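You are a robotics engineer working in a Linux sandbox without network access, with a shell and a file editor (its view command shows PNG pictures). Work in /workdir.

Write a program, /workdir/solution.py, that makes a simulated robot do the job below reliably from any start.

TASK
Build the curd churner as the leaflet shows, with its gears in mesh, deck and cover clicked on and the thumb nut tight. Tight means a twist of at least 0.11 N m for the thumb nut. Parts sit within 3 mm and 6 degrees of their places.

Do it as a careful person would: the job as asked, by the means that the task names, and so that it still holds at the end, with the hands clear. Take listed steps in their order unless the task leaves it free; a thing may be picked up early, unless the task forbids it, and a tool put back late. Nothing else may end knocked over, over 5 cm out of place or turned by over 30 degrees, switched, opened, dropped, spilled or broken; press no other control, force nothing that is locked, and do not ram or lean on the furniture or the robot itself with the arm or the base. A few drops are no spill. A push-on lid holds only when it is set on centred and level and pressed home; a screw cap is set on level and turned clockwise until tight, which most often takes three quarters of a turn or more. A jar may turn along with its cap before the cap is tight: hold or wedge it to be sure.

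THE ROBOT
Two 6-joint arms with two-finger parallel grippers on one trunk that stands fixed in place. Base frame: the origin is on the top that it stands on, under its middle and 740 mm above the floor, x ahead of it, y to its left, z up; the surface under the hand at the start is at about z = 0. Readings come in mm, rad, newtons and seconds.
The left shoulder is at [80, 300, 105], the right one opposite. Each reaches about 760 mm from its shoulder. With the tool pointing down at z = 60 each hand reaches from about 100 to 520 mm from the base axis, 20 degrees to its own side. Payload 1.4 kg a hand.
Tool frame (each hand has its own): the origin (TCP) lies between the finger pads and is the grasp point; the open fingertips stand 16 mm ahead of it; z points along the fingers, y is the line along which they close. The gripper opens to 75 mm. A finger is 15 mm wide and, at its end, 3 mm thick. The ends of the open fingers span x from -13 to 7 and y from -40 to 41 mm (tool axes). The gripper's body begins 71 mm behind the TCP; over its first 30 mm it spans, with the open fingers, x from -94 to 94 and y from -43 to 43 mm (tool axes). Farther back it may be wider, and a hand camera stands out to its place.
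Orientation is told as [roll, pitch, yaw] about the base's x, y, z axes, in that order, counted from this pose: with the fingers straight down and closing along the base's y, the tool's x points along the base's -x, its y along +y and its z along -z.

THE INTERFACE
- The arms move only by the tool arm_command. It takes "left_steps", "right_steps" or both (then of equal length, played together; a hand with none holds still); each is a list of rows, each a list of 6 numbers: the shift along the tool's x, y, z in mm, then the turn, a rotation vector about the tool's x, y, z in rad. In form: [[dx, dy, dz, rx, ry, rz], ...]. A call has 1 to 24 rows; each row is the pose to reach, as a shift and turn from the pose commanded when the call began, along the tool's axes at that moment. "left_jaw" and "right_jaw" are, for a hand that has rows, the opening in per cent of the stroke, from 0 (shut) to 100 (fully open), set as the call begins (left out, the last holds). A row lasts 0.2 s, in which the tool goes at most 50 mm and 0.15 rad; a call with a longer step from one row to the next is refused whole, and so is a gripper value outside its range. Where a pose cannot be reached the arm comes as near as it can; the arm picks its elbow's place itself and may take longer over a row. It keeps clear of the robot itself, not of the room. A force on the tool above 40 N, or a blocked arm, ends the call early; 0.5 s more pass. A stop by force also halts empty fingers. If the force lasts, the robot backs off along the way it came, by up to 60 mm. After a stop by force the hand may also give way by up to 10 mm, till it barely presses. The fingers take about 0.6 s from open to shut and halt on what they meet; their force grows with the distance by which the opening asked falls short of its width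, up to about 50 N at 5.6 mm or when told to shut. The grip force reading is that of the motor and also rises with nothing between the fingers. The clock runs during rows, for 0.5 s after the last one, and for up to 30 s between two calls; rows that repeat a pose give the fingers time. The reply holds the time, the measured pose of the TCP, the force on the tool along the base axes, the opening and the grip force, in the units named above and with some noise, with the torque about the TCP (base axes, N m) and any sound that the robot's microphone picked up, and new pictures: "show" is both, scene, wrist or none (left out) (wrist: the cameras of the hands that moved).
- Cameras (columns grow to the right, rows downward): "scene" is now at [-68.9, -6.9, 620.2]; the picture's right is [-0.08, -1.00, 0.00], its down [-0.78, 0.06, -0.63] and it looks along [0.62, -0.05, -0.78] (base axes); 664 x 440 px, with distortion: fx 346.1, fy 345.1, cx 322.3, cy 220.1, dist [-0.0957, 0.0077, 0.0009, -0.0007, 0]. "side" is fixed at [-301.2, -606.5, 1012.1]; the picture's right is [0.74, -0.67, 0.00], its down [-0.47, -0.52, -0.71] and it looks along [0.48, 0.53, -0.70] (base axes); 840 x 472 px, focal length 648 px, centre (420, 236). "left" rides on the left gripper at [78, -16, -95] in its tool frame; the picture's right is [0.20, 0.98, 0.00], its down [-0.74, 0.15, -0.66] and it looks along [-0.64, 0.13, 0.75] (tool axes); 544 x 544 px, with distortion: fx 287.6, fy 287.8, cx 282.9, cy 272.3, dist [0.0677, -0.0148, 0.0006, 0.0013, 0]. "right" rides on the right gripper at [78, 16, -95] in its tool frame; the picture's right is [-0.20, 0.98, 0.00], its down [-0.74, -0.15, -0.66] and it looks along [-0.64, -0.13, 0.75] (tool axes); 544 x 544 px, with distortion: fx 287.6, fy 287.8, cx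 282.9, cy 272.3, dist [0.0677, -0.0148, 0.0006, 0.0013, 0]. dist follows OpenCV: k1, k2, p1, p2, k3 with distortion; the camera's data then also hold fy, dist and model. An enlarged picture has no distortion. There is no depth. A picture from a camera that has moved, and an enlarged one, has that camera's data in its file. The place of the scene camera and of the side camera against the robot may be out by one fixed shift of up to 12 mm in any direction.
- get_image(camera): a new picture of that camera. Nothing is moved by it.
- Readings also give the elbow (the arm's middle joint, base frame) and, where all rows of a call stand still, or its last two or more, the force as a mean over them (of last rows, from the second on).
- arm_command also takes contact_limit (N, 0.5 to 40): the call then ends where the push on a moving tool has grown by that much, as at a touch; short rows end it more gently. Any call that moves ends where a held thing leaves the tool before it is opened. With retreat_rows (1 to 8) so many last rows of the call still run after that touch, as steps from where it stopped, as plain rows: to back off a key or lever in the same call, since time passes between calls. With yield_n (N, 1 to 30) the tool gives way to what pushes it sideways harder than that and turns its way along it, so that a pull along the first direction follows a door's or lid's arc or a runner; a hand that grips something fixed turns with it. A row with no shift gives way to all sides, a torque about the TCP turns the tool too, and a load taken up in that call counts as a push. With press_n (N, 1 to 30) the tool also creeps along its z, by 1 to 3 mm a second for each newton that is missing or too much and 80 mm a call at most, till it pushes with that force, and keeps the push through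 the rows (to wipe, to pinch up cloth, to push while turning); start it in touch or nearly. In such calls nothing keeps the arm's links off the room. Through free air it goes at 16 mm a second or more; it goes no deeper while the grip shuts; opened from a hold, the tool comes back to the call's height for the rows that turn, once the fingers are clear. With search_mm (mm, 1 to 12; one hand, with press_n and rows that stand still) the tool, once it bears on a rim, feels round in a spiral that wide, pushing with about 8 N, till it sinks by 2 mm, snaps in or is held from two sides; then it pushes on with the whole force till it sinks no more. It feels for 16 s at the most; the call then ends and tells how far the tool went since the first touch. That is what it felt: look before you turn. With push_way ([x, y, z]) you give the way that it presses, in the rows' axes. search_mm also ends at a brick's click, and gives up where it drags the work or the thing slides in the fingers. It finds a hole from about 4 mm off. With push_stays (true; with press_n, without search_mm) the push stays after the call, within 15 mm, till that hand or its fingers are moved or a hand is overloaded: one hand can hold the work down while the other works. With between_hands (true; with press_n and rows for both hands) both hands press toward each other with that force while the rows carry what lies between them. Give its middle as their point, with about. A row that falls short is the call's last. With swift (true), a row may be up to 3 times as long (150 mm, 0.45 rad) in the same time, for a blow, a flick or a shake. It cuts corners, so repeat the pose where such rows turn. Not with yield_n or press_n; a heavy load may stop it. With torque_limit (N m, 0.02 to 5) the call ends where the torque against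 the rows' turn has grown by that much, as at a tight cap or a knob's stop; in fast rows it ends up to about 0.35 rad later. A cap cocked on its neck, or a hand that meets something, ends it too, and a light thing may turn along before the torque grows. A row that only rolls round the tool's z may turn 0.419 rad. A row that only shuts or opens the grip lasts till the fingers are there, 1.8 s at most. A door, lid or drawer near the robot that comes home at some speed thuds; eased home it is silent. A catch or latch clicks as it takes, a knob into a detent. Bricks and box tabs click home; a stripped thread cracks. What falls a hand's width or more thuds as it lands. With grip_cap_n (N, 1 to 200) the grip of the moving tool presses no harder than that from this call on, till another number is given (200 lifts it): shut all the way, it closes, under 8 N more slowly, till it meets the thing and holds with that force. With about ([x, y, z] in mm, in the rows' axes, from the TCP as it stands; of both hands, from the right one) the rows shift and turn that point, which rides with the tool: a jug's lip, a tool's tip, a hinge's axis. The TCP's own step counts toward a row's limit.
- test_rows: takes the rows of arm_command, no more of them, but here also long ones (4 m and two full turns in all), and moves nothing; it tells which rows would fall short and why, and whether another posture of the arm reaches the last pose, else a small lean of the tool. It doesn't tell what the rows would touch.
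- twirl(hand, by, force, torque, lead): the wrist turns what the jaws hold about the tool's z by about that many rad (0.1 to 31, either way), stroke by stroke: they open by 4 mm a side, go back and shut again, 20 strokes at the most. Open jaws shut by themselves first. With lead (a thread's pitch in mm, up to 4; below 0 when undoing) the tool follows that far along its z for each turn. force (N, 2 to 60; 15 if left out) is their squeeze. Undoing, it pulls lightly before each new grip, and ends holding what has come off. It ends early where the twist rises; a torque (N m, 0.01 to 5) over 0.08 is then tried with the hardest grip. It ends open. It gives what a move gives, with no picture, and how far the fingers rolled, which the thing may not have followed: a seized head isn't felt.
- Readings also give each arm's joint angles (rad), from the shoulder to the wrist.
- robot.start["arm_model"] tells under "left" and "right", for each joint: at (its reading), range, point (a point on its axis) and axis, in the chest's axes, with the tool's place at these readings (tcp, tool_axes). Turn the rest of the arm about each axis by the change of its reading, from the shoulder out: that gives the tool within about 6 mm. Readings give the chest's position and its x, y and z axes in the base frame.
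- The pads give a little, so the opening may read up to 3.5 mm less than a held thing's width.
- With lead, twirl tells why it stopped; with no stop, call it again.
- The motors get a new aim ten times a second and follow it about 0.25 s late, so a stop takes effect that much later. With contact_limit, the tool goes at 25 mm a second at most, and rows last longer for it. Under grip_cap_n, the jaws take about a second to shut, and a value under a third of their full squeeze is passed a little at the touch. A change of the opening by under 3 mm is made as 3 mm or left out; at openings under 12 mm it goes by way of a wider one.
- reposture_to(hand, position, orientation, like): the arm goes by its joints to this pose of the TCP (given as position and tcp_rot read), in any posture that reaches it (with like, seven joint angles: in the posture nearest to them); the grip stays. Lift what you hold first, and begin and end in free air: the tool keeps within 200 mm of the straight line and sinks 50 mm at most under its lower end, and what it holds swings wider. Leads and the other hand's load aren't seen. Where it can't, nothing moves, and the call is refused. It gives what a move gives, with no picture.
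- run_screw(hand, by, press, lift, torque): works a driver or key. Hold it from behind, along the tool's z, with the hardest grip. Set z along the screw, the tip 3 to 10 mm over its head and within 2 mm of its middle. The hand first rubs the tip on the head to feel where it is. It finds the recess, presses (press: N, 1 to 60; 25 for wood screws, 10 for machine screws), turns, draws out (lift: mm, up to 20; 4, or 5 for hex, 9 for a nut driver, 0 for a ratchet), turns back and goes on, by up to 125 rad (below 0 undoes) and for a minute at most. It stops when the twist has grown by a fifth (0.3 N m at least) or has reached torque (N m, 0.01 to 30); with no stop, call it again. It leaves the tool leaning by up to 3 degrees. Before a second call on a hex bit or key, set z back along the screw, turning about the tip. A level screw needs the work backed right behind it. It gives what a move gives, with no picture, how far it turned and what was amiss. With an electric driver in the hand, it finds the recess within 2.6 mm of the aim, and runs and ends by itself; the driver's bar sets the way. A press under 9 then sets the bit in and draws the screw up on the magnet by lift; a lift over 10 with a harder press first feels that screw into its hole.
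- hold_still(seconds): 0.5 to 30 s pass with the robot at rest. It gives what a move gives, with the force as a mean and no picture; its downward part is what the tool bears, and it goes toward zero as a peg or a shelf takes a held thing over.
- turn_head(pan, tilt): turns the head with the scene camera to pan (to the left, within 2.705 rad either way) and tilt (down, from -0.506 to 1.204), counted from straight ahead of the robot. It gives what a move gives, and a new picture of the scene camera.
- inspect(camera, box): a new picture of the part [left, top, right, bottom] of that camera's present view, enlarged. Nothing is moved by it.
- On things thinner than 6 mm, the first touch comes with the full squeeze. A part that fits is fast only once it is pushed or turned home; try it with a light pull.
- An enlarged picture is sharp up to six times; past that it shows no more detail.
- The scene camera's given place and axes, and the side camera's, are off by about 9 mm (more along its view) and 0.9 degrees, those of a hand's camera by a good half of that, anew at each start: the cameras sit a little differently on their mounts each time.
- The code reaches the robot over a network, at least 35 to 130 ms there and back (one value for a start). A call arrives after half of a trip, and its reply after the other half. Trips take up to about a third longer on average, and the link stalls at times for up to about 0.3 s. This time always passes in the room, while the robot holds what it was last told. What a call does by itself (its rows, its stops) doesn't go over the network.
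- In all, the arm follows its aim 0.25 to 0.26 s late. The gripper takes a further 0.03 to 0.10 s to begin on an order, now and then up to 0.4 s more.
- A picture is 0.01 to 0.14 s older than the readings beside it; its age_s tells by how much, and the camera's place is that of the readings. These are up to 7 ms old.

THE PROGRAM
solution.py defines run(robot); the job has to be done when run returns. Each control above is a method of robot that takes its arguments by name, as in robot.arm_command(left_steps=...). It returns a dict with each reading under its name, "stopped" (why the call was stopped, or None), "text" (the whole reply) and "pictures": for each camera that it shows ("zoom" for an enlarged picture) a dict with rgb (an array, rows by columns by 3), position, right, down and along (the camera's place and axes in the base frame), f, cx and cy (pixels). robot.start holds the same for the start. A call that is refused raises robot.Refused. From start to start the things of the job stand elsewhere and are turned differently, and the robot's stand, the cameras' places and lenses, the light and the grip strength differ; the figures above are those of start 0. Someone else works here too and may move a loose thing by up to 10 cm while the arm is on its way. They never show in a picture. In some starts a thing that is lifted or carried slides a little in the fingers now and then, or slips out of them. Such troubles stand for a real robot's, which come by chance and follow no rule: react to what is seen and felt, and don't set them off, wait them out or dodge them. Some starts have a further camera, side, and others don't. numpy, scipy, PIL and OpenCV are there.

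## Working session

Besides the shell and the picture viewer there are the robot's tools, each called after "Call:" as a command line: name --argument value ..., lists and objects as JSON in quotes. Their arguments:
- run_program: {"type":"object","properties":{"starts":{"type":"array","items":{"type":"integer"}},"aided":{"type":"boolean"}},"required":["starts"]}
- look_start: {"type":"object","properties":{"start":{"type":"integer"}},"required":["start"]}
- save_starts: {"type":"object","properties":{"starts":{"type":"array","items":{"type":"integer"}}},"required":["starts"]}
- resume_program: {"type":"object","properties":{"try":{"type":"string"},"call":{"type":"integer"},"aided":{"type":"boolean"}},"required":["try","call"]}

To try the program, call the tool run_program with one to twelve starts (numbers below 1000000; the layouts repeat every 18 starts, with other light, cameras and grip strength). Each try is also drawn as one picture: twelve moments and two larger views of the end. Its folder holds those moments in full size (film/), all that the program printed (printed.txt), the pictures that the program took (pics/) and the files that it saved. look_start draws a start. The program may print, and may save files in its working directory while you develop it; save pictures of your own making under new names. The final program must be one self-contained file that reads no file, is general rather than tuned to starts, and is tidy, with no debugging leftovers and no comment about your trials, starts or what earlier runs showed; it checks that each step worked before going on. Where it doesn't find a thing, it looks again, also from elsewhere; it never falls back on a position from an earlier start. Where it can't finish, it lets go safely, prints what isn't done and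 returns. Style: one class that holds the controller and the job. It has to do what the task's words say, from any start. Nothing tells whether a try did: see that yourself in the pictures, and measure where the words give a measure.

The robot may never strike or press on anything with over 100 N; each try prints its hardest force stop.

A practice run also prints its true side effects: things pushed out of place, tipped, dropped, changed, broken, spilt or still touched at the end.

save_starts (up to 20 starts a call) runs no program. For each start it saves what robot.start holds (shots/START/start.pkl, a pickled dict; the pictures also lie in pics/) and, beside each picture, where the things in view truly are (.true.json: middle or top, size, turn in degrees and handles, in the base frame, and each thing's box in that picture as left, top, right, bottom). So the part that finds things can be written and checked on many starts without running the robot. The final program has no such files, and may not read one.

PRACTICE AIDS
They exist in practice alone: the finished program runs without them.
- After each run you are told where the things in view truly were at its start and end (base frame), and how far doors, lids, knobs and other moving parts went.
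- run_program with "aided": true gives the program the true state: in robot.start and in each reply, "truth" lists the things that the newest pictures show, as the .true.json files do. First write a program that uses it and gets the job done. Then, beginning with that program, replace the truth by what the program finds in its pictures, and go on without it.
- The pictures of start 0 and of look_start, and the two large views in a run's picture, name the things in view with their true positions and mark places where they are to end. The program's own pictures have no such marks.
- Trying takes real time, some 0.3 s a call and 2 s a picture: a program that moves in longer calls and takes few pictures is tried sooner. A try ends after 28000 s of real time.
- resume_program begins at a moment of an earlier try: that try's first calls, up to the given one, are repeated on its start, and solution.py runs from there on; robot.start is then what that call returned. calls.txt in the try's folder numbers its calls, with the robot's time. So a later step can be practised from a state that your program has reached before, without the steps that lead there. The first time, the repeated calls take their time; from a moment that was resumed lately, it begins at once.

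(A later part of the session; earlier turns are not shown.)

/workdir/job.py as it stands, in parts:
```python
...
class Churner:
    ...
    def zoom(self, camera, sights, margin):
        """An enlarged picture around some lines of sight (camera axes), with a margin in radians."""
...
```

```bash
cd /workdir && awk '/STEP crank/{f=1} f' runs/055_start159/log.txt | cut -c1-200 | head -40; grep -h "Trying" runs/054*/printed.txt runs/053*/printed.txt
```

```text
#431 t705 STEP crank left True 7.82 24.00 20.00
#439 t733 o086 look crank 89/393 86/196 [0.4 -0.2 -0.4 0.1 -0.3 -0.1 0.2 0.1 -0.0 -0.0]
#443 t736 o087 look crank 89/405 86/192 [-0.0 -0.2 0.3 0.1 -0.1 -0.0 0.0 -0.0 -0.0 -0.0]
#445 t740 gripped 22.10 24.00
#447 t741 o088 grip crank 86/437 [0.2 -0.7 0.2 0.6 0.3 0.5]
#448 t744 STOPPED stopped in row 7 (left hand): the held thing left the tool; the commanded pose is now the 
#449 t745 TROUBLE stopped in row 7 (left hand): the held thing left the tool; the commanded pose is now the measured one
#462 t758 found jar 0.66 [346.6 -18.0 74.1] 0.04
#462 t758 found crank 0.81 [421.0 386.8 23.5] 0.01
#462 t758 found thumb nut 0.63 [446.4 -365.4 16.3] 0.00
#462 t758 o089 survey jar 37/575,22/135,25/136,64/481,56/136,55/144,50/304,55/275,81/87,63/48,83/15,82/13 0
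#462 t758 SNAP
#462 t758 STEP crank left True 7.85 18.60 32.00
#466 t774 o090 look crank 69/545 39/83 [-5.1 -3.4 8.9 -0.4 0.1 0.1 1.2 1.5 -0.2 0.4]
#470 t778 o091 look crank 64/551 30/38 [-0.4 -0.2 3.8 0.2 -0.2 -0.0 3.4 2.4 -0.1 -0.7]
#473 t783 gripped 17.30 18.60
#475 t784 o092 grip crank 62/533 [1.2 -1.2 7.2 1.1 -10.7 -1.4]
#475 t784 TROUBLE the crank cannot be put in place as it is held
#487 t800 found jar 0.66 [346.6 -18.0 74.1] 0.04
#487 t800 found thumb nut 0.66 [446.5 -365.6 16.3] 0.00
#487 t800 o093 survey jar 36/575,21/136,24/137,63/476,57/136,54/145,49/312,55/276,0/0,66/39,83/15,82/13 0
#487 t800 SNAP
#487 t800 SETDOWN [333.2 325.4 9.0] 0.00
#493 t821 SNAP
#493 t821 STEP crank left True 6.71 24.00 20.00
#496 t825 o094 look crank 83/571 77/242 [1.5 -0.2 -1.3 0.1 -0.1 -0.1 1.9 -0.6 0.0 -0.8]
#500 t828 o095 look crank 79/448 74/146 [0.4 -0.0 -0.2 0.1 0.1 -0.1 -0.1 -0.0 0.0 0.0]
#502 t832 gripped 22.60 24.00
#504 t834 o096 grip crank 73/434 [-0.4 -0.5 -0.4 0.1 -0.4 -0.6]
#510 t853 o097 grip crank 73/436 [0.3 -0.1 -0.5 0.0 0.4 -0.2]
#513 t853 o098 look jar 61/1437,69/162 64/1261,69/116 70/1063,68/155 [-0.1 -0.7 -0.8 0.1 0.0 0.2 0.0 -0.0 0.0 -0.0]
#514 t857 SNAP
#516 t859 o099 grip crank 74/440 [0.3 -0.0 -0.2 -0.1 -0.2 -0.0]
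#519 t859 o100 look jar 62/1203,67/133 65/1268,59/113 70/1027,69/125 [0.5 0.0 -0.2 -0.0 -0.0 0.0 0.1 0.1 0.1 0.0]
#520 t862 off [-0.8 0.6 14.2 -5.9 -5.3 -0.1]
#521 t866 off [-1.6 0.2 0.3 0.5 0.5 -0.2]
#521 t866 off [-1.6 0.2 0.3 0.5 0.5 -0.2]
#523 t869 press 3 [-4.0 4.4 0.9]
#524 t870 off [0.2 -0.1 -0.2 -0.1 -0.1 -0.2]
#530 t875 o101 look jar 60/1202 64/1212 69/1180 [-0.0 -0.4 -0.4 0.0 -0.1 0.1 -0.1 -0.1 0.1 -0.0]
Trying again: the small gear is not where it was.
Trying again: the deck is not where it was.
Trying again: the deck is not where it was.
Trying again: the big gear is not where it was.
Trying again: the left hand does not get through.
Trying again: the left hand does not get through.
```

View /workdir/runs/055_start161/film.png

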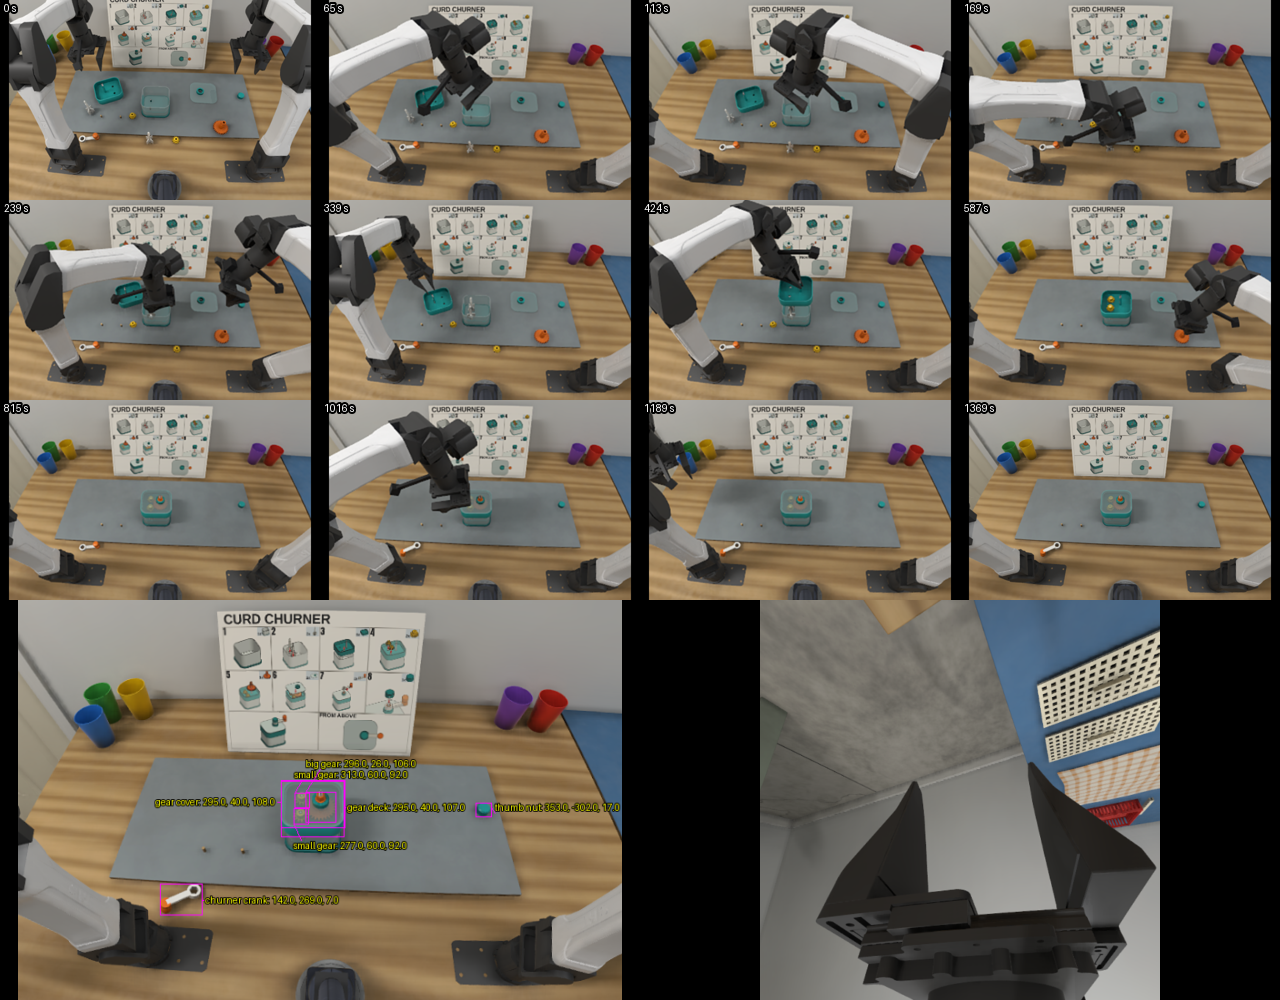

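```bash
cd /workdir && cat find.py
```

```text
from shapes import *


def body(kind, pose, info=None):
    """A thing in the picture; with an information matrix, fits may move it from this pose."""
    return Record(kind=kind, shape=kind.shape, pose=pose, guess=pose, info=info, rides=None)


def blind(shape, pose=np.eye(4)):
    """Something that only hides things."""
    return Record(shape=shape, pose=pose, info=None)


def loosen(thing, shift, angle, about=None):
    """Let fits move a thing by about so many mm and degrees, along and about the axes of a given frame."""
    slopes = np.eye(6)
    if about is not None:
        slopes = np.kron(np.eye(2), about[:3, :3].T) @ lever(thing.pose[:3, 3], about[:3, 3])
    thing.guess, thing.info = thing.pose, slopes.T @ spread(shift, angle) @ slopes
    return thing


def levelled(pose, height):
    """The pose set upright at a height."""
    return frame([*pose[:2, 3], height], turn(Z * np.arctan2(pose[1, 0] - pose[0, 1], pose[0, 0] + pose[1, 1])))


def middle(thing):
    return carry(thing.pose, (thing.kind.hull.min(0) + thing.kind.hull.max(0)) / 2)


def coincide(thing, other):
    return np.linalg.norm(middle(thing) - middle(other)) < 14


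def ray(view, pixel):
    return unit(view.rig.pose[:3, :3] @ np.r_[(pixel - view.centre) / view.f, 1])


def at_height(view, pixel, height):
    eye, way = view.rig.pose[:3, 3], ray(view, pixel)
    return eye + way * (height - eye[2]) / way[2]


def stitched(pictures, focal):
    """One picture out of enlarged pictures of the same camera."""
    corners = np.array([(np.array([[0, 0], picture['rgb'].shape[1::-1]]) - [picture['cx'], picture['cy']])
                        * focal / picture['f'] for picture in pictures])
    low, high = corners[:, 0].min(0), corners[:, 1].max(0)
    size = tuple((high - low).astype(int).tolist())
    total, weight = np.zeros((*size[::-1], 3), np.float32), np.zeros(size[::-1], np.float32)
    for picture, corner in zip(pictures, corners[:, 0]):
        scale = focal / picture['f']
        warp = np.c_[scale * np.eye(2), corner - low + (scale - 1) / 2]
        inside = np.pad(np.ones(np.array(picture['rgb'].shape[:2]) - 4, np.float32), 2)
        share = cv2.warpAffine(cv2.distanceTransform(inside.astype(np.uint8), cv2.DIST_C, 3) ** 2, warp, size)
        total += share[..., None] * cv2.warpAffine(picture['rgb'], warp, size, flags=cv2.INTER_CUBIC)
        weight += share
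    return dict(pictures[0], rgb=total / np.maximum(weight, 1e-6)[..., None], f=focal, cx=-low[0], cy=-low[1])


def chroma(view):
    """How red and how yellow each pixel is."""
    tone = np.log(cv2.GaussianBlur(view.rgb.astype(np.float32), (0, 0), 1.0) + 16)
    return tone[..., :2] - tone[..., 1:]


def sampled(view, image, grid):
    """What an image of the view shows at a grid of points."""
    return cv2.remap(image, (project(view, grid) - 0.5).astype(np.float32), None, cv2.INTER_LINEAR)


def find_board(view):
    """The grey board on the wooden top, roughly."""
    cell, best = 4.0, (-np.inf,)
    xs, ys = np.arange(100, 640, cell), np.arange(-540, 640, cell)
    tint = sampled(view, chroma(view), np.stack(np.meshgrid(xs, ys, [BOARD_TOP], indexing='ij'), -1)[:, :, 0])
    grey = np.float32(tint[..., 1] < np.mean(np.percentile(tint[..., 1], [15, 85]))) - 0.5
    for yaw in np.radians(np.arange(-20, 21, 2)) - np.pi / 2:
        spots = np.stack(np.meshgrid(np.arange(-60, 61), np.arange(-115, 116), [0], indexing='ij'), -1)[:, :, 0]
        beyond = (np.abs(cell * spots @ turn(Z * yaw))[..., :2] - [380, 150]).max(-1)
        score = cv2.filter2D(grey, -1, np.float32((np.abs(beyond) < 20) * -np.sign(beyond)),
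                             borderType=cv2.BORDER_CONSTANT)
        row, column = np.unravel_index(score.argmax(), score.shape)
        if score.max() > best[0]:
            best = (score.max(), frame([xs[row], ys[column], BOARD_TOP], turn(Z * yaw)))
    return best[1]


def sight_board(view):
    """The board's pose in the camera's frame, from the four lines at which its grey gives way to the wood."""
    yellow, corners, sides = chroma(view)[..., 1], slab(-380, 380, 150, [0])[0], []
    rough, shifts = carry(find_board(view), corners), np.array(list(product(range(-80, 81, 2), repeat=2)))
    for start, end in zip(rough, np.roll(rough, -1, axis=0)):
        out = unit(np.cross(end - start, Z))
        lines = np.linspace(start + shifts[:, :1] * out, end + shifts[:, 1:] * out, 50, axis=1)[:, 5:-5]
        outer, inner = (sampled(view, yellow, lines + aside * out) for aside in (2.5, -2.5))
        best = lines[np.minimum(outer - inner, 0.3).mean(1).argmax(), [0, -1]]
        sides.append(np.cross(*carry(inverse(view.rig.pose), best)))
    sights = np.cross(sides, np.roll(sides, 1, axis=0))
    _, angles, place = cv2.solvePnP(corners, sights[:, :2] / sights[:, 2:], np.eye(3), None)
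    return frame(place.ravel(), turn(angles))


def work_area(view):
    """The pixels of a view that show the part of the top where the things of the job may lie."""
    pixels = np.stack(np.meshgrid(*map(np.arange, view.size)), -1)
    rays = np.dstack([(pixels - view.centre) / view.f, np.ones(pixels.shape[:2])]) @ view.rig.pose[:3, :3].T
    x, y, height = view.rig.pose[:3, 3] - 10 * Z
    reach = height / np.maximum(-rays[..., 2], 1e-3)
    return np.uint8((np.abs(x + reach * rays[..., 0] - 300) < 245) & (np.abs(y + reach * rays[..., 1] - 50) < 520))


def colour_masks(view, board):
    """Where a view shows each of the parts' colours, judged against the grey of the board."""
    spots = project(view, carry(board.pose, [(x, y, 0) for x in range(-360, 361, 20) for y in range(-130, 131, 20)]))
    columns, rows = spots[((spots > 0) & (spots < view.size)).all(1)].astype(int).T
    tint = chroma(view)
    red, yellow = (tint - (np.median(tint[rows, columns], axis=0) if len(rows) else 0)).transpose(2, 0, 1)
    orange = (red - 0.6 * yellow > 0.14) & (red > 0.24)
    light = cv2.GaussianBlur(view.tone[..., 0], (0, 0), 1.5)
    bright = cv2.morphologyEx(light, cv2.MORPH_TOPHAT, np.ones((45, 45))) > 0.25
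    masks = {'teal': red < -0.2, 'orange': orange, 'yellow': (yellow - 0.5 * red > 0.42) & ~orange,
             'white': (np.hypot(red - 0.07, yellow - 0.125) < 0.07) | bright & (np.hypot(red, yellow) < 0.15)}
    return {name: cv2.morphologyEx(np.uint8(mask), cv2.MORPH_OPEN, np.ones((3, 3))) for name, mask in masks.items()}


def ground(board, points):
    """The height of what lies under the points: the board, or the top that it lies on."""
    local = np.abs(carry(inverse(board.pose), points)[..., :2])
    return BOARD_TOP * (local < [378, 148]).all(-1)


def rest_on_ray(view, thing, pixel, board):
    """Slide a thing along a line of sight till it rests on the board or beside it."""
    around = carry(thing.pose, thing.kind.hull) - middle(thing)
    heights = -around[:, 2].min() + np.linspace(BOARD_TOP, 0, 7)
    places = np.array([at_height(view, pixel, height) for height in heights])
    points = places[:, None] + around
    touching = (points[..., 2] - ground(board, points)).min(1) < 0.8
    return frame(places[touching.argmax()] - middle(thing)) @ thing.pose


def resting_turns(kind, place, board, fallen):
    """The ways that a thing of this kind may be turned as it lies near a place."""
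    def around(count, period=360):
        return tipped(Z, *np.arange(count) * period / count)

    upright = around(*kind.looks)
    turns = upright + [axes @ lying for lying in [*kind.lying, *(kind.fallen if fallen else ())] for axes in around(36)]
    local = carry(inverse(board.pose), place)
    for axis, half in ((0, 380), (1, 150)):
        if abs(abs(local[axis]) - half) < 1.5 * np.abs(kind.shape.points[:, :2]).max() + 5:
            edge = np.cross(Z, board.pose[:3, axis]) * np.sign(local[axis])
            turns += [tilt @ axes for tilt in tipped(edge, *kind.tilts) for axes in upright]
    return turns


def edge_maps(view, low, high, shrink):
    """For a window of a view, shrunk: how clearly each pixel is an edge in each of eight directions."""
    size = np.ceil((high - low) / shrink).astype(int)
    warp = np.c_[np.eye(2), -low].astype(float)
    window = cv2.warpAffine(view.tone, warp, tuple((size * shrink).tolist()), borderMode=cv2.BORDER_REPLICATE)
    window = cv2.GaussianBlur(cv2.resize(window, tuple(size.tolist()), interpolation=cv2.INTER_AREA), (0, 0), 0.5)
    by_x, by_y = cv2.Sobel(window, -1, 1, 0) / 8, cv2.Sobel(window, -1, 0, 1) / 8
    xx, yy, xy = (by_x ** 2).sum(2), (by_y ** 2).sum(2), (by_x * by_y).sum(2)
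    angles = np.arange(8)[:, None, None] * np.pi / 4
    return np.float32((np.cos(angles) * (xx - yy) + np.sin(angles) * 2 * xy) / (xx + yy + 0.03 ** 2))


def match(view, things, reach, blinds=(), grain=1.4):
    """For each of some like guesses: how well its edges fit when shifted by up to so many mm, and that pixel shift."""
    scale = view.f / np.linalg.norm(middle(things[0]) - view.rig.pose[:3, 3])
    shrink = max(1, int(round(grain * scale)))
    span = int(reach * scale / shrink) + 1
    wide = Record(**{**vars(view), 'centre': view.centre + span * shrink, 'size': view.size + 2 * span * shrink})
    edges = [edge_pixels(view, thing.pose, outline(wide, thing, blinds, 1.8 * shrink)) for thing in things]
    spots = np.concatenate([pixels for pixels, _ in edges] + [view.size[None] / 2] * (not len(edges[0][0])))
    low = spots.min(0).astype(int) - (span + 1) * shrink
    maps = edge_maps(view, low, spots.max(0) + (span + 2) * shrink, shrink)
    windows = np.lib.stride_tricks.sliding_window_view(maps, (2 * span + 1,) * 2, axis=(1, 2))
    results = []
    for pixels, normals in edges:
        column, row = ((pixels - low) / shrink).astype(int).T - span
        way = np.round(np.arctan2(normals[:, 1], normals[:, 0]) * 8 / np.pi).astype(int) % 8
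        score = windows[way, row, column].sum(0) / (len(way) + 20)
        best = np.array(np.unravel_index(score.argmax(), score.shape))
        results.append((float(score.max()), (best[::-1] - span) * shrink))
    return results


def matches(view, thing, poses, reach, blinds, grain=1.4):
    """Some poses of a thing, each shifted across the line of sight to where it fits best; the best one first."""
    guesses, eye, shifted = [Record(**{**vars(thing), 'pose': pose}) for pose in poses], view.rig.pose[:3, 3], []
    for guess, (score, shift) in zip(guesses, match(view, guesses, reach, blinds, grain)):
        sight = ray(view, project(view, middle(guess)) + shift)
        shifted.append((score, spin(np.cross(unit(middle(guess) - eye), sight), eye) @ guess.pose))
    return [pose for _, pose in sorted(shifted, key=lambda entry: -entry[0])]


def place_camera(view, thing, seen, reaches, others=(), riders=()):
    """Fit a camera to a thing, from each of some poses that the thing seems to have. Returns the agreement.

    The riders are blinds that move with the camera."""
    rig, start, fits = view.rig, view.rig.pose, []
    for pose in seen:
        rig.pose = thing.pose @ inverse(pose) @ start
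        blinds = [*others, *(blind(rider.shape, rig.pose @ inverse(start) @ rider.pose) for rider in riders)]
        settle([view], [thing], reaches, blinds)
        fits.append((agreement(view, thing, blinds)[0], rig.pose, rig.doubt))
    share, rig.pose, rig.doubt = max(fits, key=lambda fit: fit[0])
    return share


def place_thing(view, thing, poses, reaches, blinds):
    """Fit a thing from each of some poses and keep the best fit. Returns the agreement."""
    fits = []
    for thing.pose in poses:
        settle([view], [thing], reaches, blinds)
        fits.append((agreement(view, thing, blinds)[0], thing.pose, thing.doubt))
    share, thing.pose, thing.doubt = max(fits, key=lambda fit: fit[0])
    return share


def support(views, thing, blinds):
    """How well some views together bear out a thing."""
    shares, counts = np.array([agreement(view, thing, blinds, 6) for view in views]).T
    return shares @ counts / (counts.sum() + 10)


def resolve_aliases(views, thing, reaches, blinds):
    """Of the poses that look almost alike, give a fitted thing the one that the views bear out best."""
    still = [Record(**{**vars(view), 'rig': rig_at(view.rig.pose)}) for view in views]
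    aliases = sorted([frame(), *thing.kind.aliases],
                     key=lambda alias: -support(still, body(thing.kind, thing.pose @ alias), blinds))[:2]
    rivals = [loosen(body(thing.kind, thing.pose @ alias), 1, 2) for alias in aliases]
    for rival in rivals:
        settle(still, [rival], reaches, blinds)
    best = np.argmax([support(still, rival, blinds) for rival in rivals])
    slopes = lever(rivals[best].pose[:3, 3], thing.pose[:3, 3])
    thing.pose, thing.guess, thing.info = rivals[best].pose, thing.guess @ aliases[best], slopes.T @ thing.info @ slopes
    settle(views, [thing], reaches, blinds)


def fit_resting(view, thing, board, blinds):
    """Fit a thing that lies on the board or beside it. Returns its agreement with the view."""
    angles = [6, 6, 8] if thing.pose[2, 2] < 0.999 else [0.1, 0.1, 8]
    settle([view], [loosen(thing, [5, 5, 0.3], angles, frame(middle(thing)))], (3, 2.5, 2, 1.5, 1, 0.7), blinds)
    thing.pose, thing.info = rest_on_ray(view, thing, project(view, middle(thing)), board), None
    return agreement(view, thing, blinds)


def silhouette(view, thing):
    mask, points = np.zeros(view.size[::-1], np.uint8), carry(thing.pose, thing.shape.points)
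    ahead = carry(inverse(view.rig.pose), points)[thing.shape.faces, 2].min(1) > 15
    for corners in np.round(project(view, points)).astype(np.int32)[thing.shape.faces[ahead]]:
        cv2.fillConvexPoly(mask, corners, 1)
    return mask


def best_candidate(view, kind, mask, board, known, refuted, blinds, fallen):
    """The best fit of a kind of thing to any patch of its colour, apart from the known things: (agreement, body).

    Upright poses are favoured, and those that a close look has refuted count for less."""
    fits = [(0.0, 0.0, None)]
    _, _, boxes, centres = cv2.connectedComponentsWithStats(cv2.dilate(mask, np.ones((5, 5))))
    for box, centre in zip(boxes[1:], centres[1:]):
        place = at_height(view, centre, 20)
        grain = np.linalg.norm(place - view.rig.pose[:3, 3]) / view.f
        if not kind.patch[0] < box[4] * grain ** 2 < kind.patch[1]:
            continue
        guesses = [body(kind, frame(axes=axes)) for axes in resting_turns(kind, place, board, fallen)]
        for guess in guesses:
            guess.pose = rest_on_ray(view, guess, centre, board)
            guess.pose = rest_on_ray(view, guess, centre + project(view, middle(guess))
                                     - project(view, carry(guess.pose, kind.mark)), board)
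        size = np.ptp(kind.shape.points, axis=0).max()
        results = match(view, guesses, max(0.3 * size, (box[2:4].max() * grain - 0.6 * size) / 2), blinds)
        order = np.argsort([-score for score, _ in results])
        tilts = np.array([guesses[index].pose[2, 2] for index in order]).round(2)
        for index in {*order[:6], *(index for tilt in set(tilts) for index in order[tilts == tilt][:2])}:
            guess = guesses[index]
            guess.pose = rest_on_ray(view, guess, project(view, middle(guess)) + results[index][1], board)
            share, count = fit_resting(view, guess, board, blinds)
            share -= 0.12 * sum(coincide(guess, thing) and guess.pose[:3, 2] @ thing.pose[:3, 2] > 0.9
                                for thing in refuted)
            if not any(coincide(guess, thing) for thing in known):
                fits.append(((share - 0.465 + 0.065 * guess.pose[2, 2]) * (count * grain) ** 0.7, share, guess))
    return max(fits, key=lambda fit: fit[0])[1:]
```

```bash
cd /workdir && cat st.py replay.py t3.py; ls runs/055_start161/pics | sed -n '1,5p;$p'; ls runs/055_start161/*.pkl | tail -5; sed -n 484,503p runs/055_start161/calls.txt; python st.py 1 runs/055_start161/o094_survey.jpg runs/055_start161/o093_grip.jpg
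```

```text
# stack overlays: st.py scale files...
import sys,cv2,numpy as np,glob
f=float(sys.argv[1]); ims=[cv2.resize(cv2.imread(g),None,fx=f,fy=f,interpolation=cv2.INTER_AREA) for p in sys.argv[2:] for g in sorted(glob.glob(p))]
W=max(1300,max(i.shape[1] for i in ims)); rows=[[]]
for i in ims:
    if sum(j.shape[1] for j in rows[-1])+i.shape[1]>W: rows.append([])
    rows[-1].append(i)
o=[]
for r in rows:
    H=max(i.shape[0] for i in r); h=np.hstack([np.pad(i,((0,H-i.shape[0]),(0,0),(0,0))) for i in r]); o.append(np.pad(h,((0,0),(0,W-h.shape[1]),(0,0))))
cv2.imwrite('/workdir/v/a.png',np.vstack(o))
# load a state snapshot into the kinematic sim
import sys; sys.path.insert(0,'/workdir')
from sim import *
def load(run,call):
    d=glob.glob('/workdir/runs/%s*/state%04d.pkl'%(run,call))[0]; k=int(re.search(r'start(\d+)',d).group(1))%18
    b=Bot(k); u=pickle.Unpickler(open(d,'rb')); u.persistent_load=lambda n:b if n=='robot' else KINDS[n]
    s=Sim.__new__(Sim); vars(s).update(u.load()); s.log=[]; s.tried=[]; s.refuted=[]
    for a in s.arms: b.arm[a.hand]=a; b.cmd[a.hand]=a.ordered; b.q[a.hand]=a.joints.copy(); b.op[a.hand]=a.opening
    return s
import itertools
def audit(s,tr,things,n0=0,op=40):
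    for (n,h),g in itertools.groupby(tr,key=lambda e:e[:2]):
        a=s.arms[h=='right']; Q=[e[2] for e in g]; T=np.array([true_tool(a,q) for q in Q]); c=clearance(T,hand_balls(a,op),things); L=[]
        for q in Q:
            t,p,_=chain(a,q); st=[*p[1:4],carry(t,a.wrist)]
            L.append([gaps(carry(base_shift(a),np.linspace(u,v,12)),things).min() for u,v in zip(st,st[1:])])
        print(n+n0,h,len(Q),T[0,:3,3],T[-1,:3,3],'hand %.0f'%c.min(),'links',np.min(L,0),np.degrees(Q[-1]))
# offline survey on the 18 layouts; saves the found poses in lay.pkl
import sys,time,pickle
from harness import *
from fake import *
from tile import tile
NM={'jar':'churner jar','deck':'gear deck','cover':'gear cover','crank':'churner crank','beater':'churner beater'}
class Off(Dev):
    def note(s,*a):
        if a[0]=='found': s.sc.append('%s %.0f'%(a[1][:3],100*a[2]))
    def show(s,*a): pass
    def take(s,r): s.reply=r
fallen=len(sys.argv)>1 and sys.argv[1]=='f'
out={}
for k in ([int(a) for a in sys.argv[1+fallen:]] or range(18)):
    F=Fake(k); F.Refused=ZeroDivisionError; s=Off(F); s.sc=[]
    for arm in s.arms:
        arm.opening=75; arm.joints=joints_for(arm,pointing([-20,600*arm.side,230],1.83*arm.side,0.45))
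    t0=time.time(); v=s.get_bearings(); t1=time.time(); T=truth(k)
    bt=[t for t in T if 'board' in t['name']][0]; W=frame([*bt['centre'][:2],9],turn(Z*np.radians(bt['yaw'])))@inverse(s.board.pose)
    s.survey(v,fallen); o=[]
    for b in [s.jar]*bool(s.jar)+s.loose:
        c=carry(W,middle(b)); t=min([t for t in T if t['name']==NM.get(b.kind.name,b.kind.name)],key=lambda t:np.linalg.norm(t['centre']-c))
        e=np.linalg.norm(c-t['centre']); tl=np.degrees(tilt_of(b.pose))
        if e>3 or abs(tl-t['tilt'])>4: o.append('<%s e%.0f t%.0f/%.0f>'%(b.kind.name,e,tl,t['tilt']))
    print(k,'%.0f+%.0fs'%(t1-t0,time.time()-t1),' '.join(s.sc),[m.name for m in s.missing()],*o,flush=True)
    out[k]=(s.board.pose,[(b.kind.name,b.pose) for b in [s.jar]*bool(s.jar)+s.loose]); pickle.dump(out[k],open("lay%d.pkl"%k,"wb"))
if len(out)==18 and not fallen: pickle.dump(out,open('lay.pkl','wb'))
000_left.json
000_left.png
000_right.json
000_right.png
000_scene.json
776_zoom.png
runs/055_start161/state0426.pkl
runs/055_start161/state0432.pkl
runs/055_start161/state0457.pkl
runs/055_start161/state0608.pkl
runs/055_start161/state0724.pkl
484 836.3 s arm_command
485 837.7 s arm_command
486 837.8 s inspect
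487 841.7 s arm_command
488 842.5 s reposture_to
489 844.1 s arm_command
490 845.7 s arm_command
491 847.1 s arm_command
492 852.5 s arm_command
493 857.9 s arm_command
494 860.9 s arm_command
495 861.0 s inspect
496 861.0 s inspect
497 861.1 s inspect
498 861.2 s inspect
499 861.3 s inspect
500 861.4 s inspect
501 861.5 s inspect
502 861.6 s inspect
503 873.6 s arm_command
```

View /workdir/v/a.png

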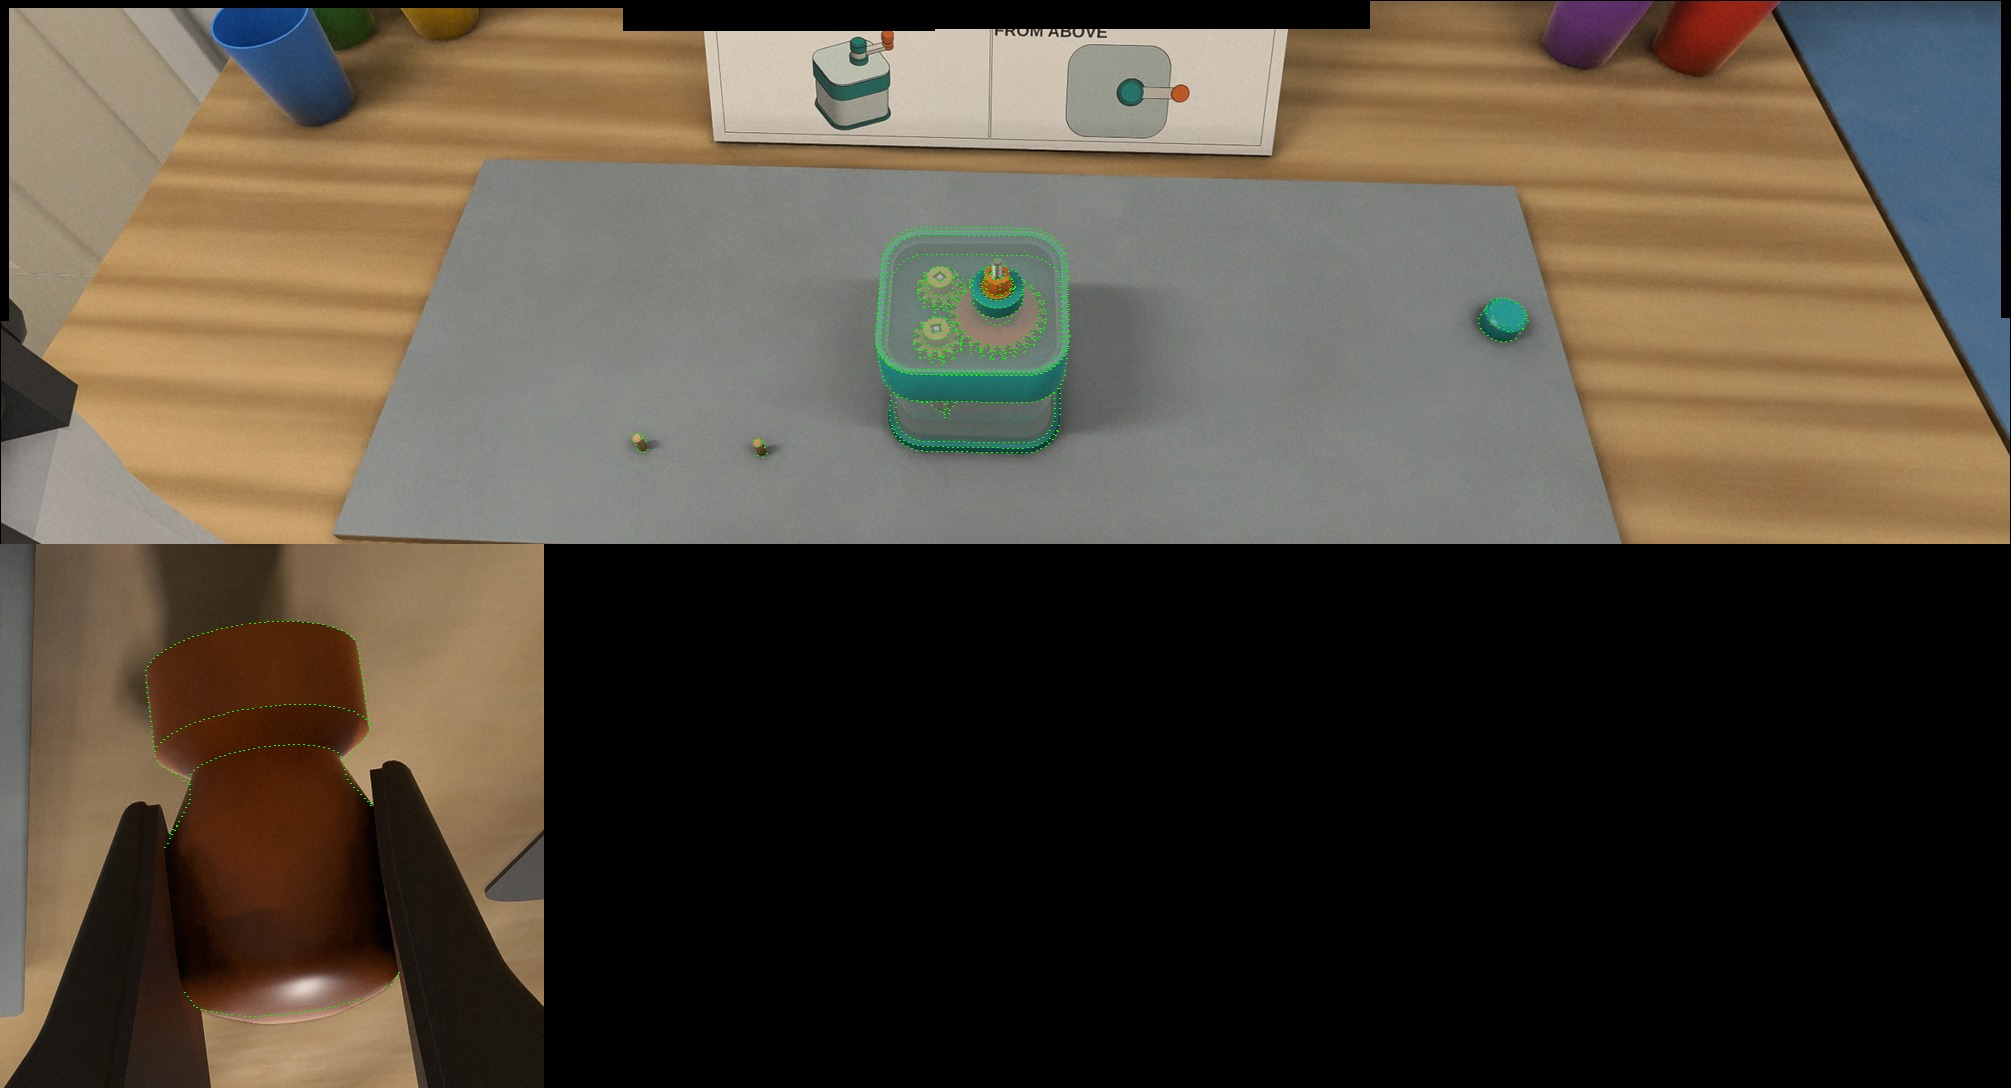

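```bash
cd /workdir && ls runs/055_start161/pics | grep -n zoom | wc -l; ls runs/055_start161/pics | sed -n '1,20p' | tr '\n' ' '; python - <<'E'
import json,glob
fs=sorted(glob.glob('runs/055_start161/pics/*zoom.json'))
print(len(fs)); print(open(fs[0]).read()[:900])
E
cat fake.py | head -60; cat sim.py | head -120
```

```text
658
000_left.json 000_left.png 000_right.json 000_right.png 000_scene.json 000_scene.png 000_side.json 000_side.png 003_zoom.json 003_zoom.png 010_zoom.json 010_zoom.png 014_scene.json 014_scene.png 015_zoom.json 015_zoom.png 016_zoom.json 016_zoom.png 017_zoom.json 017_zoom.png 329
{"position": [279.2, 281.7, 246.8], "right": [-0.1965, 0.9778, -0.0721], "down": [0.4952, 0.1625, 0.8535], "along": [0.8463, 0.132, -0.5162], "f": 551.8, "cx": 275.9, "cy": 259.9, "age_s": 0.057}
# dev: offline robot that replays the survey tiles of starts 18..35
import glob,pickle,json,os,cv2,numpy as np
def lay(k): return glob.glob('/workdir/runs/01[01]_start%d'%(k+18))[0]
def truth(k):
    T={}
    for f in glob.glob('/workdir/shots/%d/pics/*.true.json'%k):
        d=json.load(open(f)); d=d if isinstance(d,list) else d.get('things',d)
        for t in d: T[t['name'],tuple(t['centre'])]=t
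    return list(T.values())
class Fake:
    def __init__(s,k):
        d=lay(k); s.start=pickle.load(open(d+'/start.pkl','rb')); L=[pickle.load(open(f,'rb')) for f in sorted(glob.glob(d+'/k*.pkl'))]
        s.own={(x['cam'],x['tag']):x for x in L if x['cam']!='scene'}; s.full=[x for x in L if x['tag']=='full'][0]; s.wide=[x['p'] for x in L if x['tag']=='wide'][0]; s.tiles=[x['p'] for x in L if x['tag']=='tile']; s.n=0
    def turn_head(s,**k): return dict(s.full['r'],pictures={'scene':s.full['p']})
    def inspect(s,camera,box):
        s.n+=1; p=s.full['p']; K=np.array([[p['f'],0,p['cx']],[0,p['fy'],p['cy']],[0,0,1]])
        c=cv2.undistortPoints(np.array([[[box[0],box[1]]],[[box[2],box[3]]],[[box[0],box[3]]],[[box[2],box[1]]]],float),K,p['dist'])[:,0]; lo,hi=c.min(0),c.max(0)
        f=min(664/(hi-lo)[0],441/(hi-lo)[1]); cx,cy=np.array([332,220.5])-f*(lo+hi)/2; out=np.zeros((441,664,3),np.uint8)
        for t in [s.wide]+s.tiles:
            a=f/t['f']; ox,oy=cx-a*t['cx'],cy-a*t['cy']
            if ox>664 or oy>441 or ox+a*664<0 or oy+a*441<0: continue
            im=t['rgb'] if a>.8 else cv2.GaussianBlur(t['rgb'],(0,0),.35/a)
            Mx=np.array([[a,0,ox+(a-1)/2],[0,a,oy+(a-1)/2]]); m=cv2.warpAffine(np.full(im.shape[:2],255,np.uint8),Mx,(664,441))==255
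            out[m]=cv2.warpAffine(im,Mx,(664,441),flags=cv2.INTER_CUBIC,borderMode=cv2.BORDER_REPLICATE)[m]
        return {'pictures':{'zoom':dict(s.tiles[0],rgb=out,f=f,cx=cx,cy=cy)}}
# logic test: exact kinematics with dead band, vision stubbed
import sys,time,pickle,re
from harness import *
from fake import lay
LAY=pickle.load(open('/workdir/lay.pkl','rb'))
BY={v.name:v for v in KINDS.values() if hasattr(v,'name')}
class Ref(Exception): pass
class Bot:
    Refused=Ref
    def __init__(s,k):
        s.start=pickle.load(open(lay(k)+'/start.pkl','rb')); s.t=0; s.n=0; s.extra=''; s.stop=None; s.tq=0.1
        s.arm={h:new_arm(s.start,h) for h in('left','right')}; s.cmd={h:read_pose(s.start,h) for h in s.arm}
        s.q={h:joints_for(s.arm[h],s.cmd[h]) for h in s.arm}; s.op={h:75 for h in s.arm}; s.width=0; s.trace=lambda h,q:None; s.bend=9
    def reply(s):
        r=dict(t=s.t,text=s.extra,stopped=s.stop); s.extra=''; s.stop=None; s.n+=1
        for h,a in s.arm.items():
            T=chain(a,s.q[h])[0]; r[h+'_position']=T[:3,3]; r[h+'_tcp_rot']=Rotation.from_matrix(T[:3,:3]@DOWN).as_euler('xyz'); r[h+'_opening']=s.op[h]; r[h+'_wrist_torque']=[0,0,s.tq]
        return r
    def go(s,h,T):
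        q=joints_for(s.arm[h],T); assert np.isfinite(q).all(); q=s.q[h]+wrapped(q-s.q[h]); s.q[h]=np.clip(s.q[h],q-STICTION,q+STICTION); s.trace(h,s.q[h]); s.bend=min(s.bend,s.q[h][2]-s.arm[h].zeros[2])
    def reposture_to(s,hand,position,orientation):
        s.cmd[hand]=frame(position,Rotation.from_euler('xyz',orientation).as_matrix()@DOWN); s.go(hand,s.cmd[hand]); s.t+=1; return s.reply()
    def arm_command(s,**k):
        for h in s.arm:
            if h+'_steps' in k:
                rows=np.array(k[h+'_steps']); assert 1<=len(rows)<=24; last=np.eye(4); m=3 if k.get('swift') else 1
                if h+'_jaw' in k: s.op[h]=k[h+'_jaw']*.75 or s.width-1.5
                for r in rows:
                    P=frame(r[:3],turn(r[3:])); d=offset(P,last); last=P
                    if np.linalg.norm(d[:3])>50*m or np.linalg.norm(d[3:])>.15*m: raise Ref('long row')
                    s.go(h,s.cmd[h]@P)
                s.cmd[h]=s.cmd[h]@last; s.t+=.2*len(rows)+.6
        return s.reply()
class Sim(Churner):
    verbose=False
    def note(s,*a):
        if a[0] in('STEP','SETDOWN','TROUBLE') or s.verbose: s.log.append('t%.0f '%s.robot.t+' '.join(fmt(x) for x in a))
    def snap(s): pass
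    def quota(s,step): pass
    def show(s,*a): pass
    def setup(s,k,things=None):
        s.log=[]; B,L=LAY[k]; s.board=body(BOARD,B); s.pegs=[body(PEG,B@frame((*p,0))) for p in PEGS]
        s.place_jar(L[0][1]); s.loose=[body(BY[n],p) for n,p in L[1:]]
        for arm in s.arms:
            s.reposture(arm,joints_for(arm,pointing([-20,600*arm.side,230],1.83*arm.side,0.45)))
        s.phase=''; s.worst={}
    def look(s,arms,thing,parts=(),reach=8): s.robot.t+=2.5
    def find_knob(s,step): return yaw_of(step.seat)
    def check_grip(s,arm): s.robot.t+=1
    def check_seat(s,arm,step): s.robot.t+=5; return 0
    def take_stock(s,step=None):
        for t in s.loose:
            if .1<tilt_of(t.pose)<=np.radians(t.kind.drop)+.02 and not any(t is a.held for a in s.arms) and t is s.dropped: t.pose=levelled(t.pose,BOARD_TOP)
        for arm in s.arms: s.park(arm)
        s.robot.t+=10
    dropped=None
    def set_down(s,arm): s.dropped=arm.held; Churner.set_down(s,arm)
    def plan(s,*a,**k):
        t=time.time(); p=Churner.plan(s,*a,**k); s.robot.width=p.width; s.cpu+=time.time()-t; return p
    cpu=0
    def press(s,arm,force,point): s.robot.extra='heard: snap'*(force>10); s.drive(arm,[joints_for(arm,arm.ordered)]*10)
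    def enter(s,arm,step,gate):
        Churner.enter(s,arm,step,gate)
        if gate is step.gates[-1] or step.kind is BEATER: s.glide(arm,s.offered(arm,step,0))
    def wind(s,arm,tool,centre,angles,**o):
        n=s.steps[-1]; s.robot.tq=0.5 if n.seat[2,3]<=120.401 else .1
        s.robot.width=26.1
        tools=np.array([spin(-Z*angle,centre)@tool for angle in angles]); path=readings_for(arm,tools[:max(1,np.isfinite(strain(arm,tools)).cumprod().sum())],arm.joints)
        return s.follow(arm,path,False,**o),s.robot.tq
if __name__=='__main__':
  for k in ([int(a) for a in sys.argv[1:]] or range(18)):
    s=Sim(Bot(k)); s.setup(k); t=time.time()
    try: s.build()
    except Exception: print(traceback.format_exc()[-900:])
    seq=[l.split(' ',1)[1] for l in s.log]; seq=[re.sub(r'\.00|(?<=\.\d)\d','',x) for x in seq]
    print(k,'bend %.2f'%s.robot.bend,'t%.0f calls %d cpu %.0f/%.0f'%(s.robot.t,s.robot.n,s.cpu,time.time()-t),' | '.join(x.replace('STEP ','').replace('True ','').replace('left','L').replace('right','R') for x in seq),flush=True)
```

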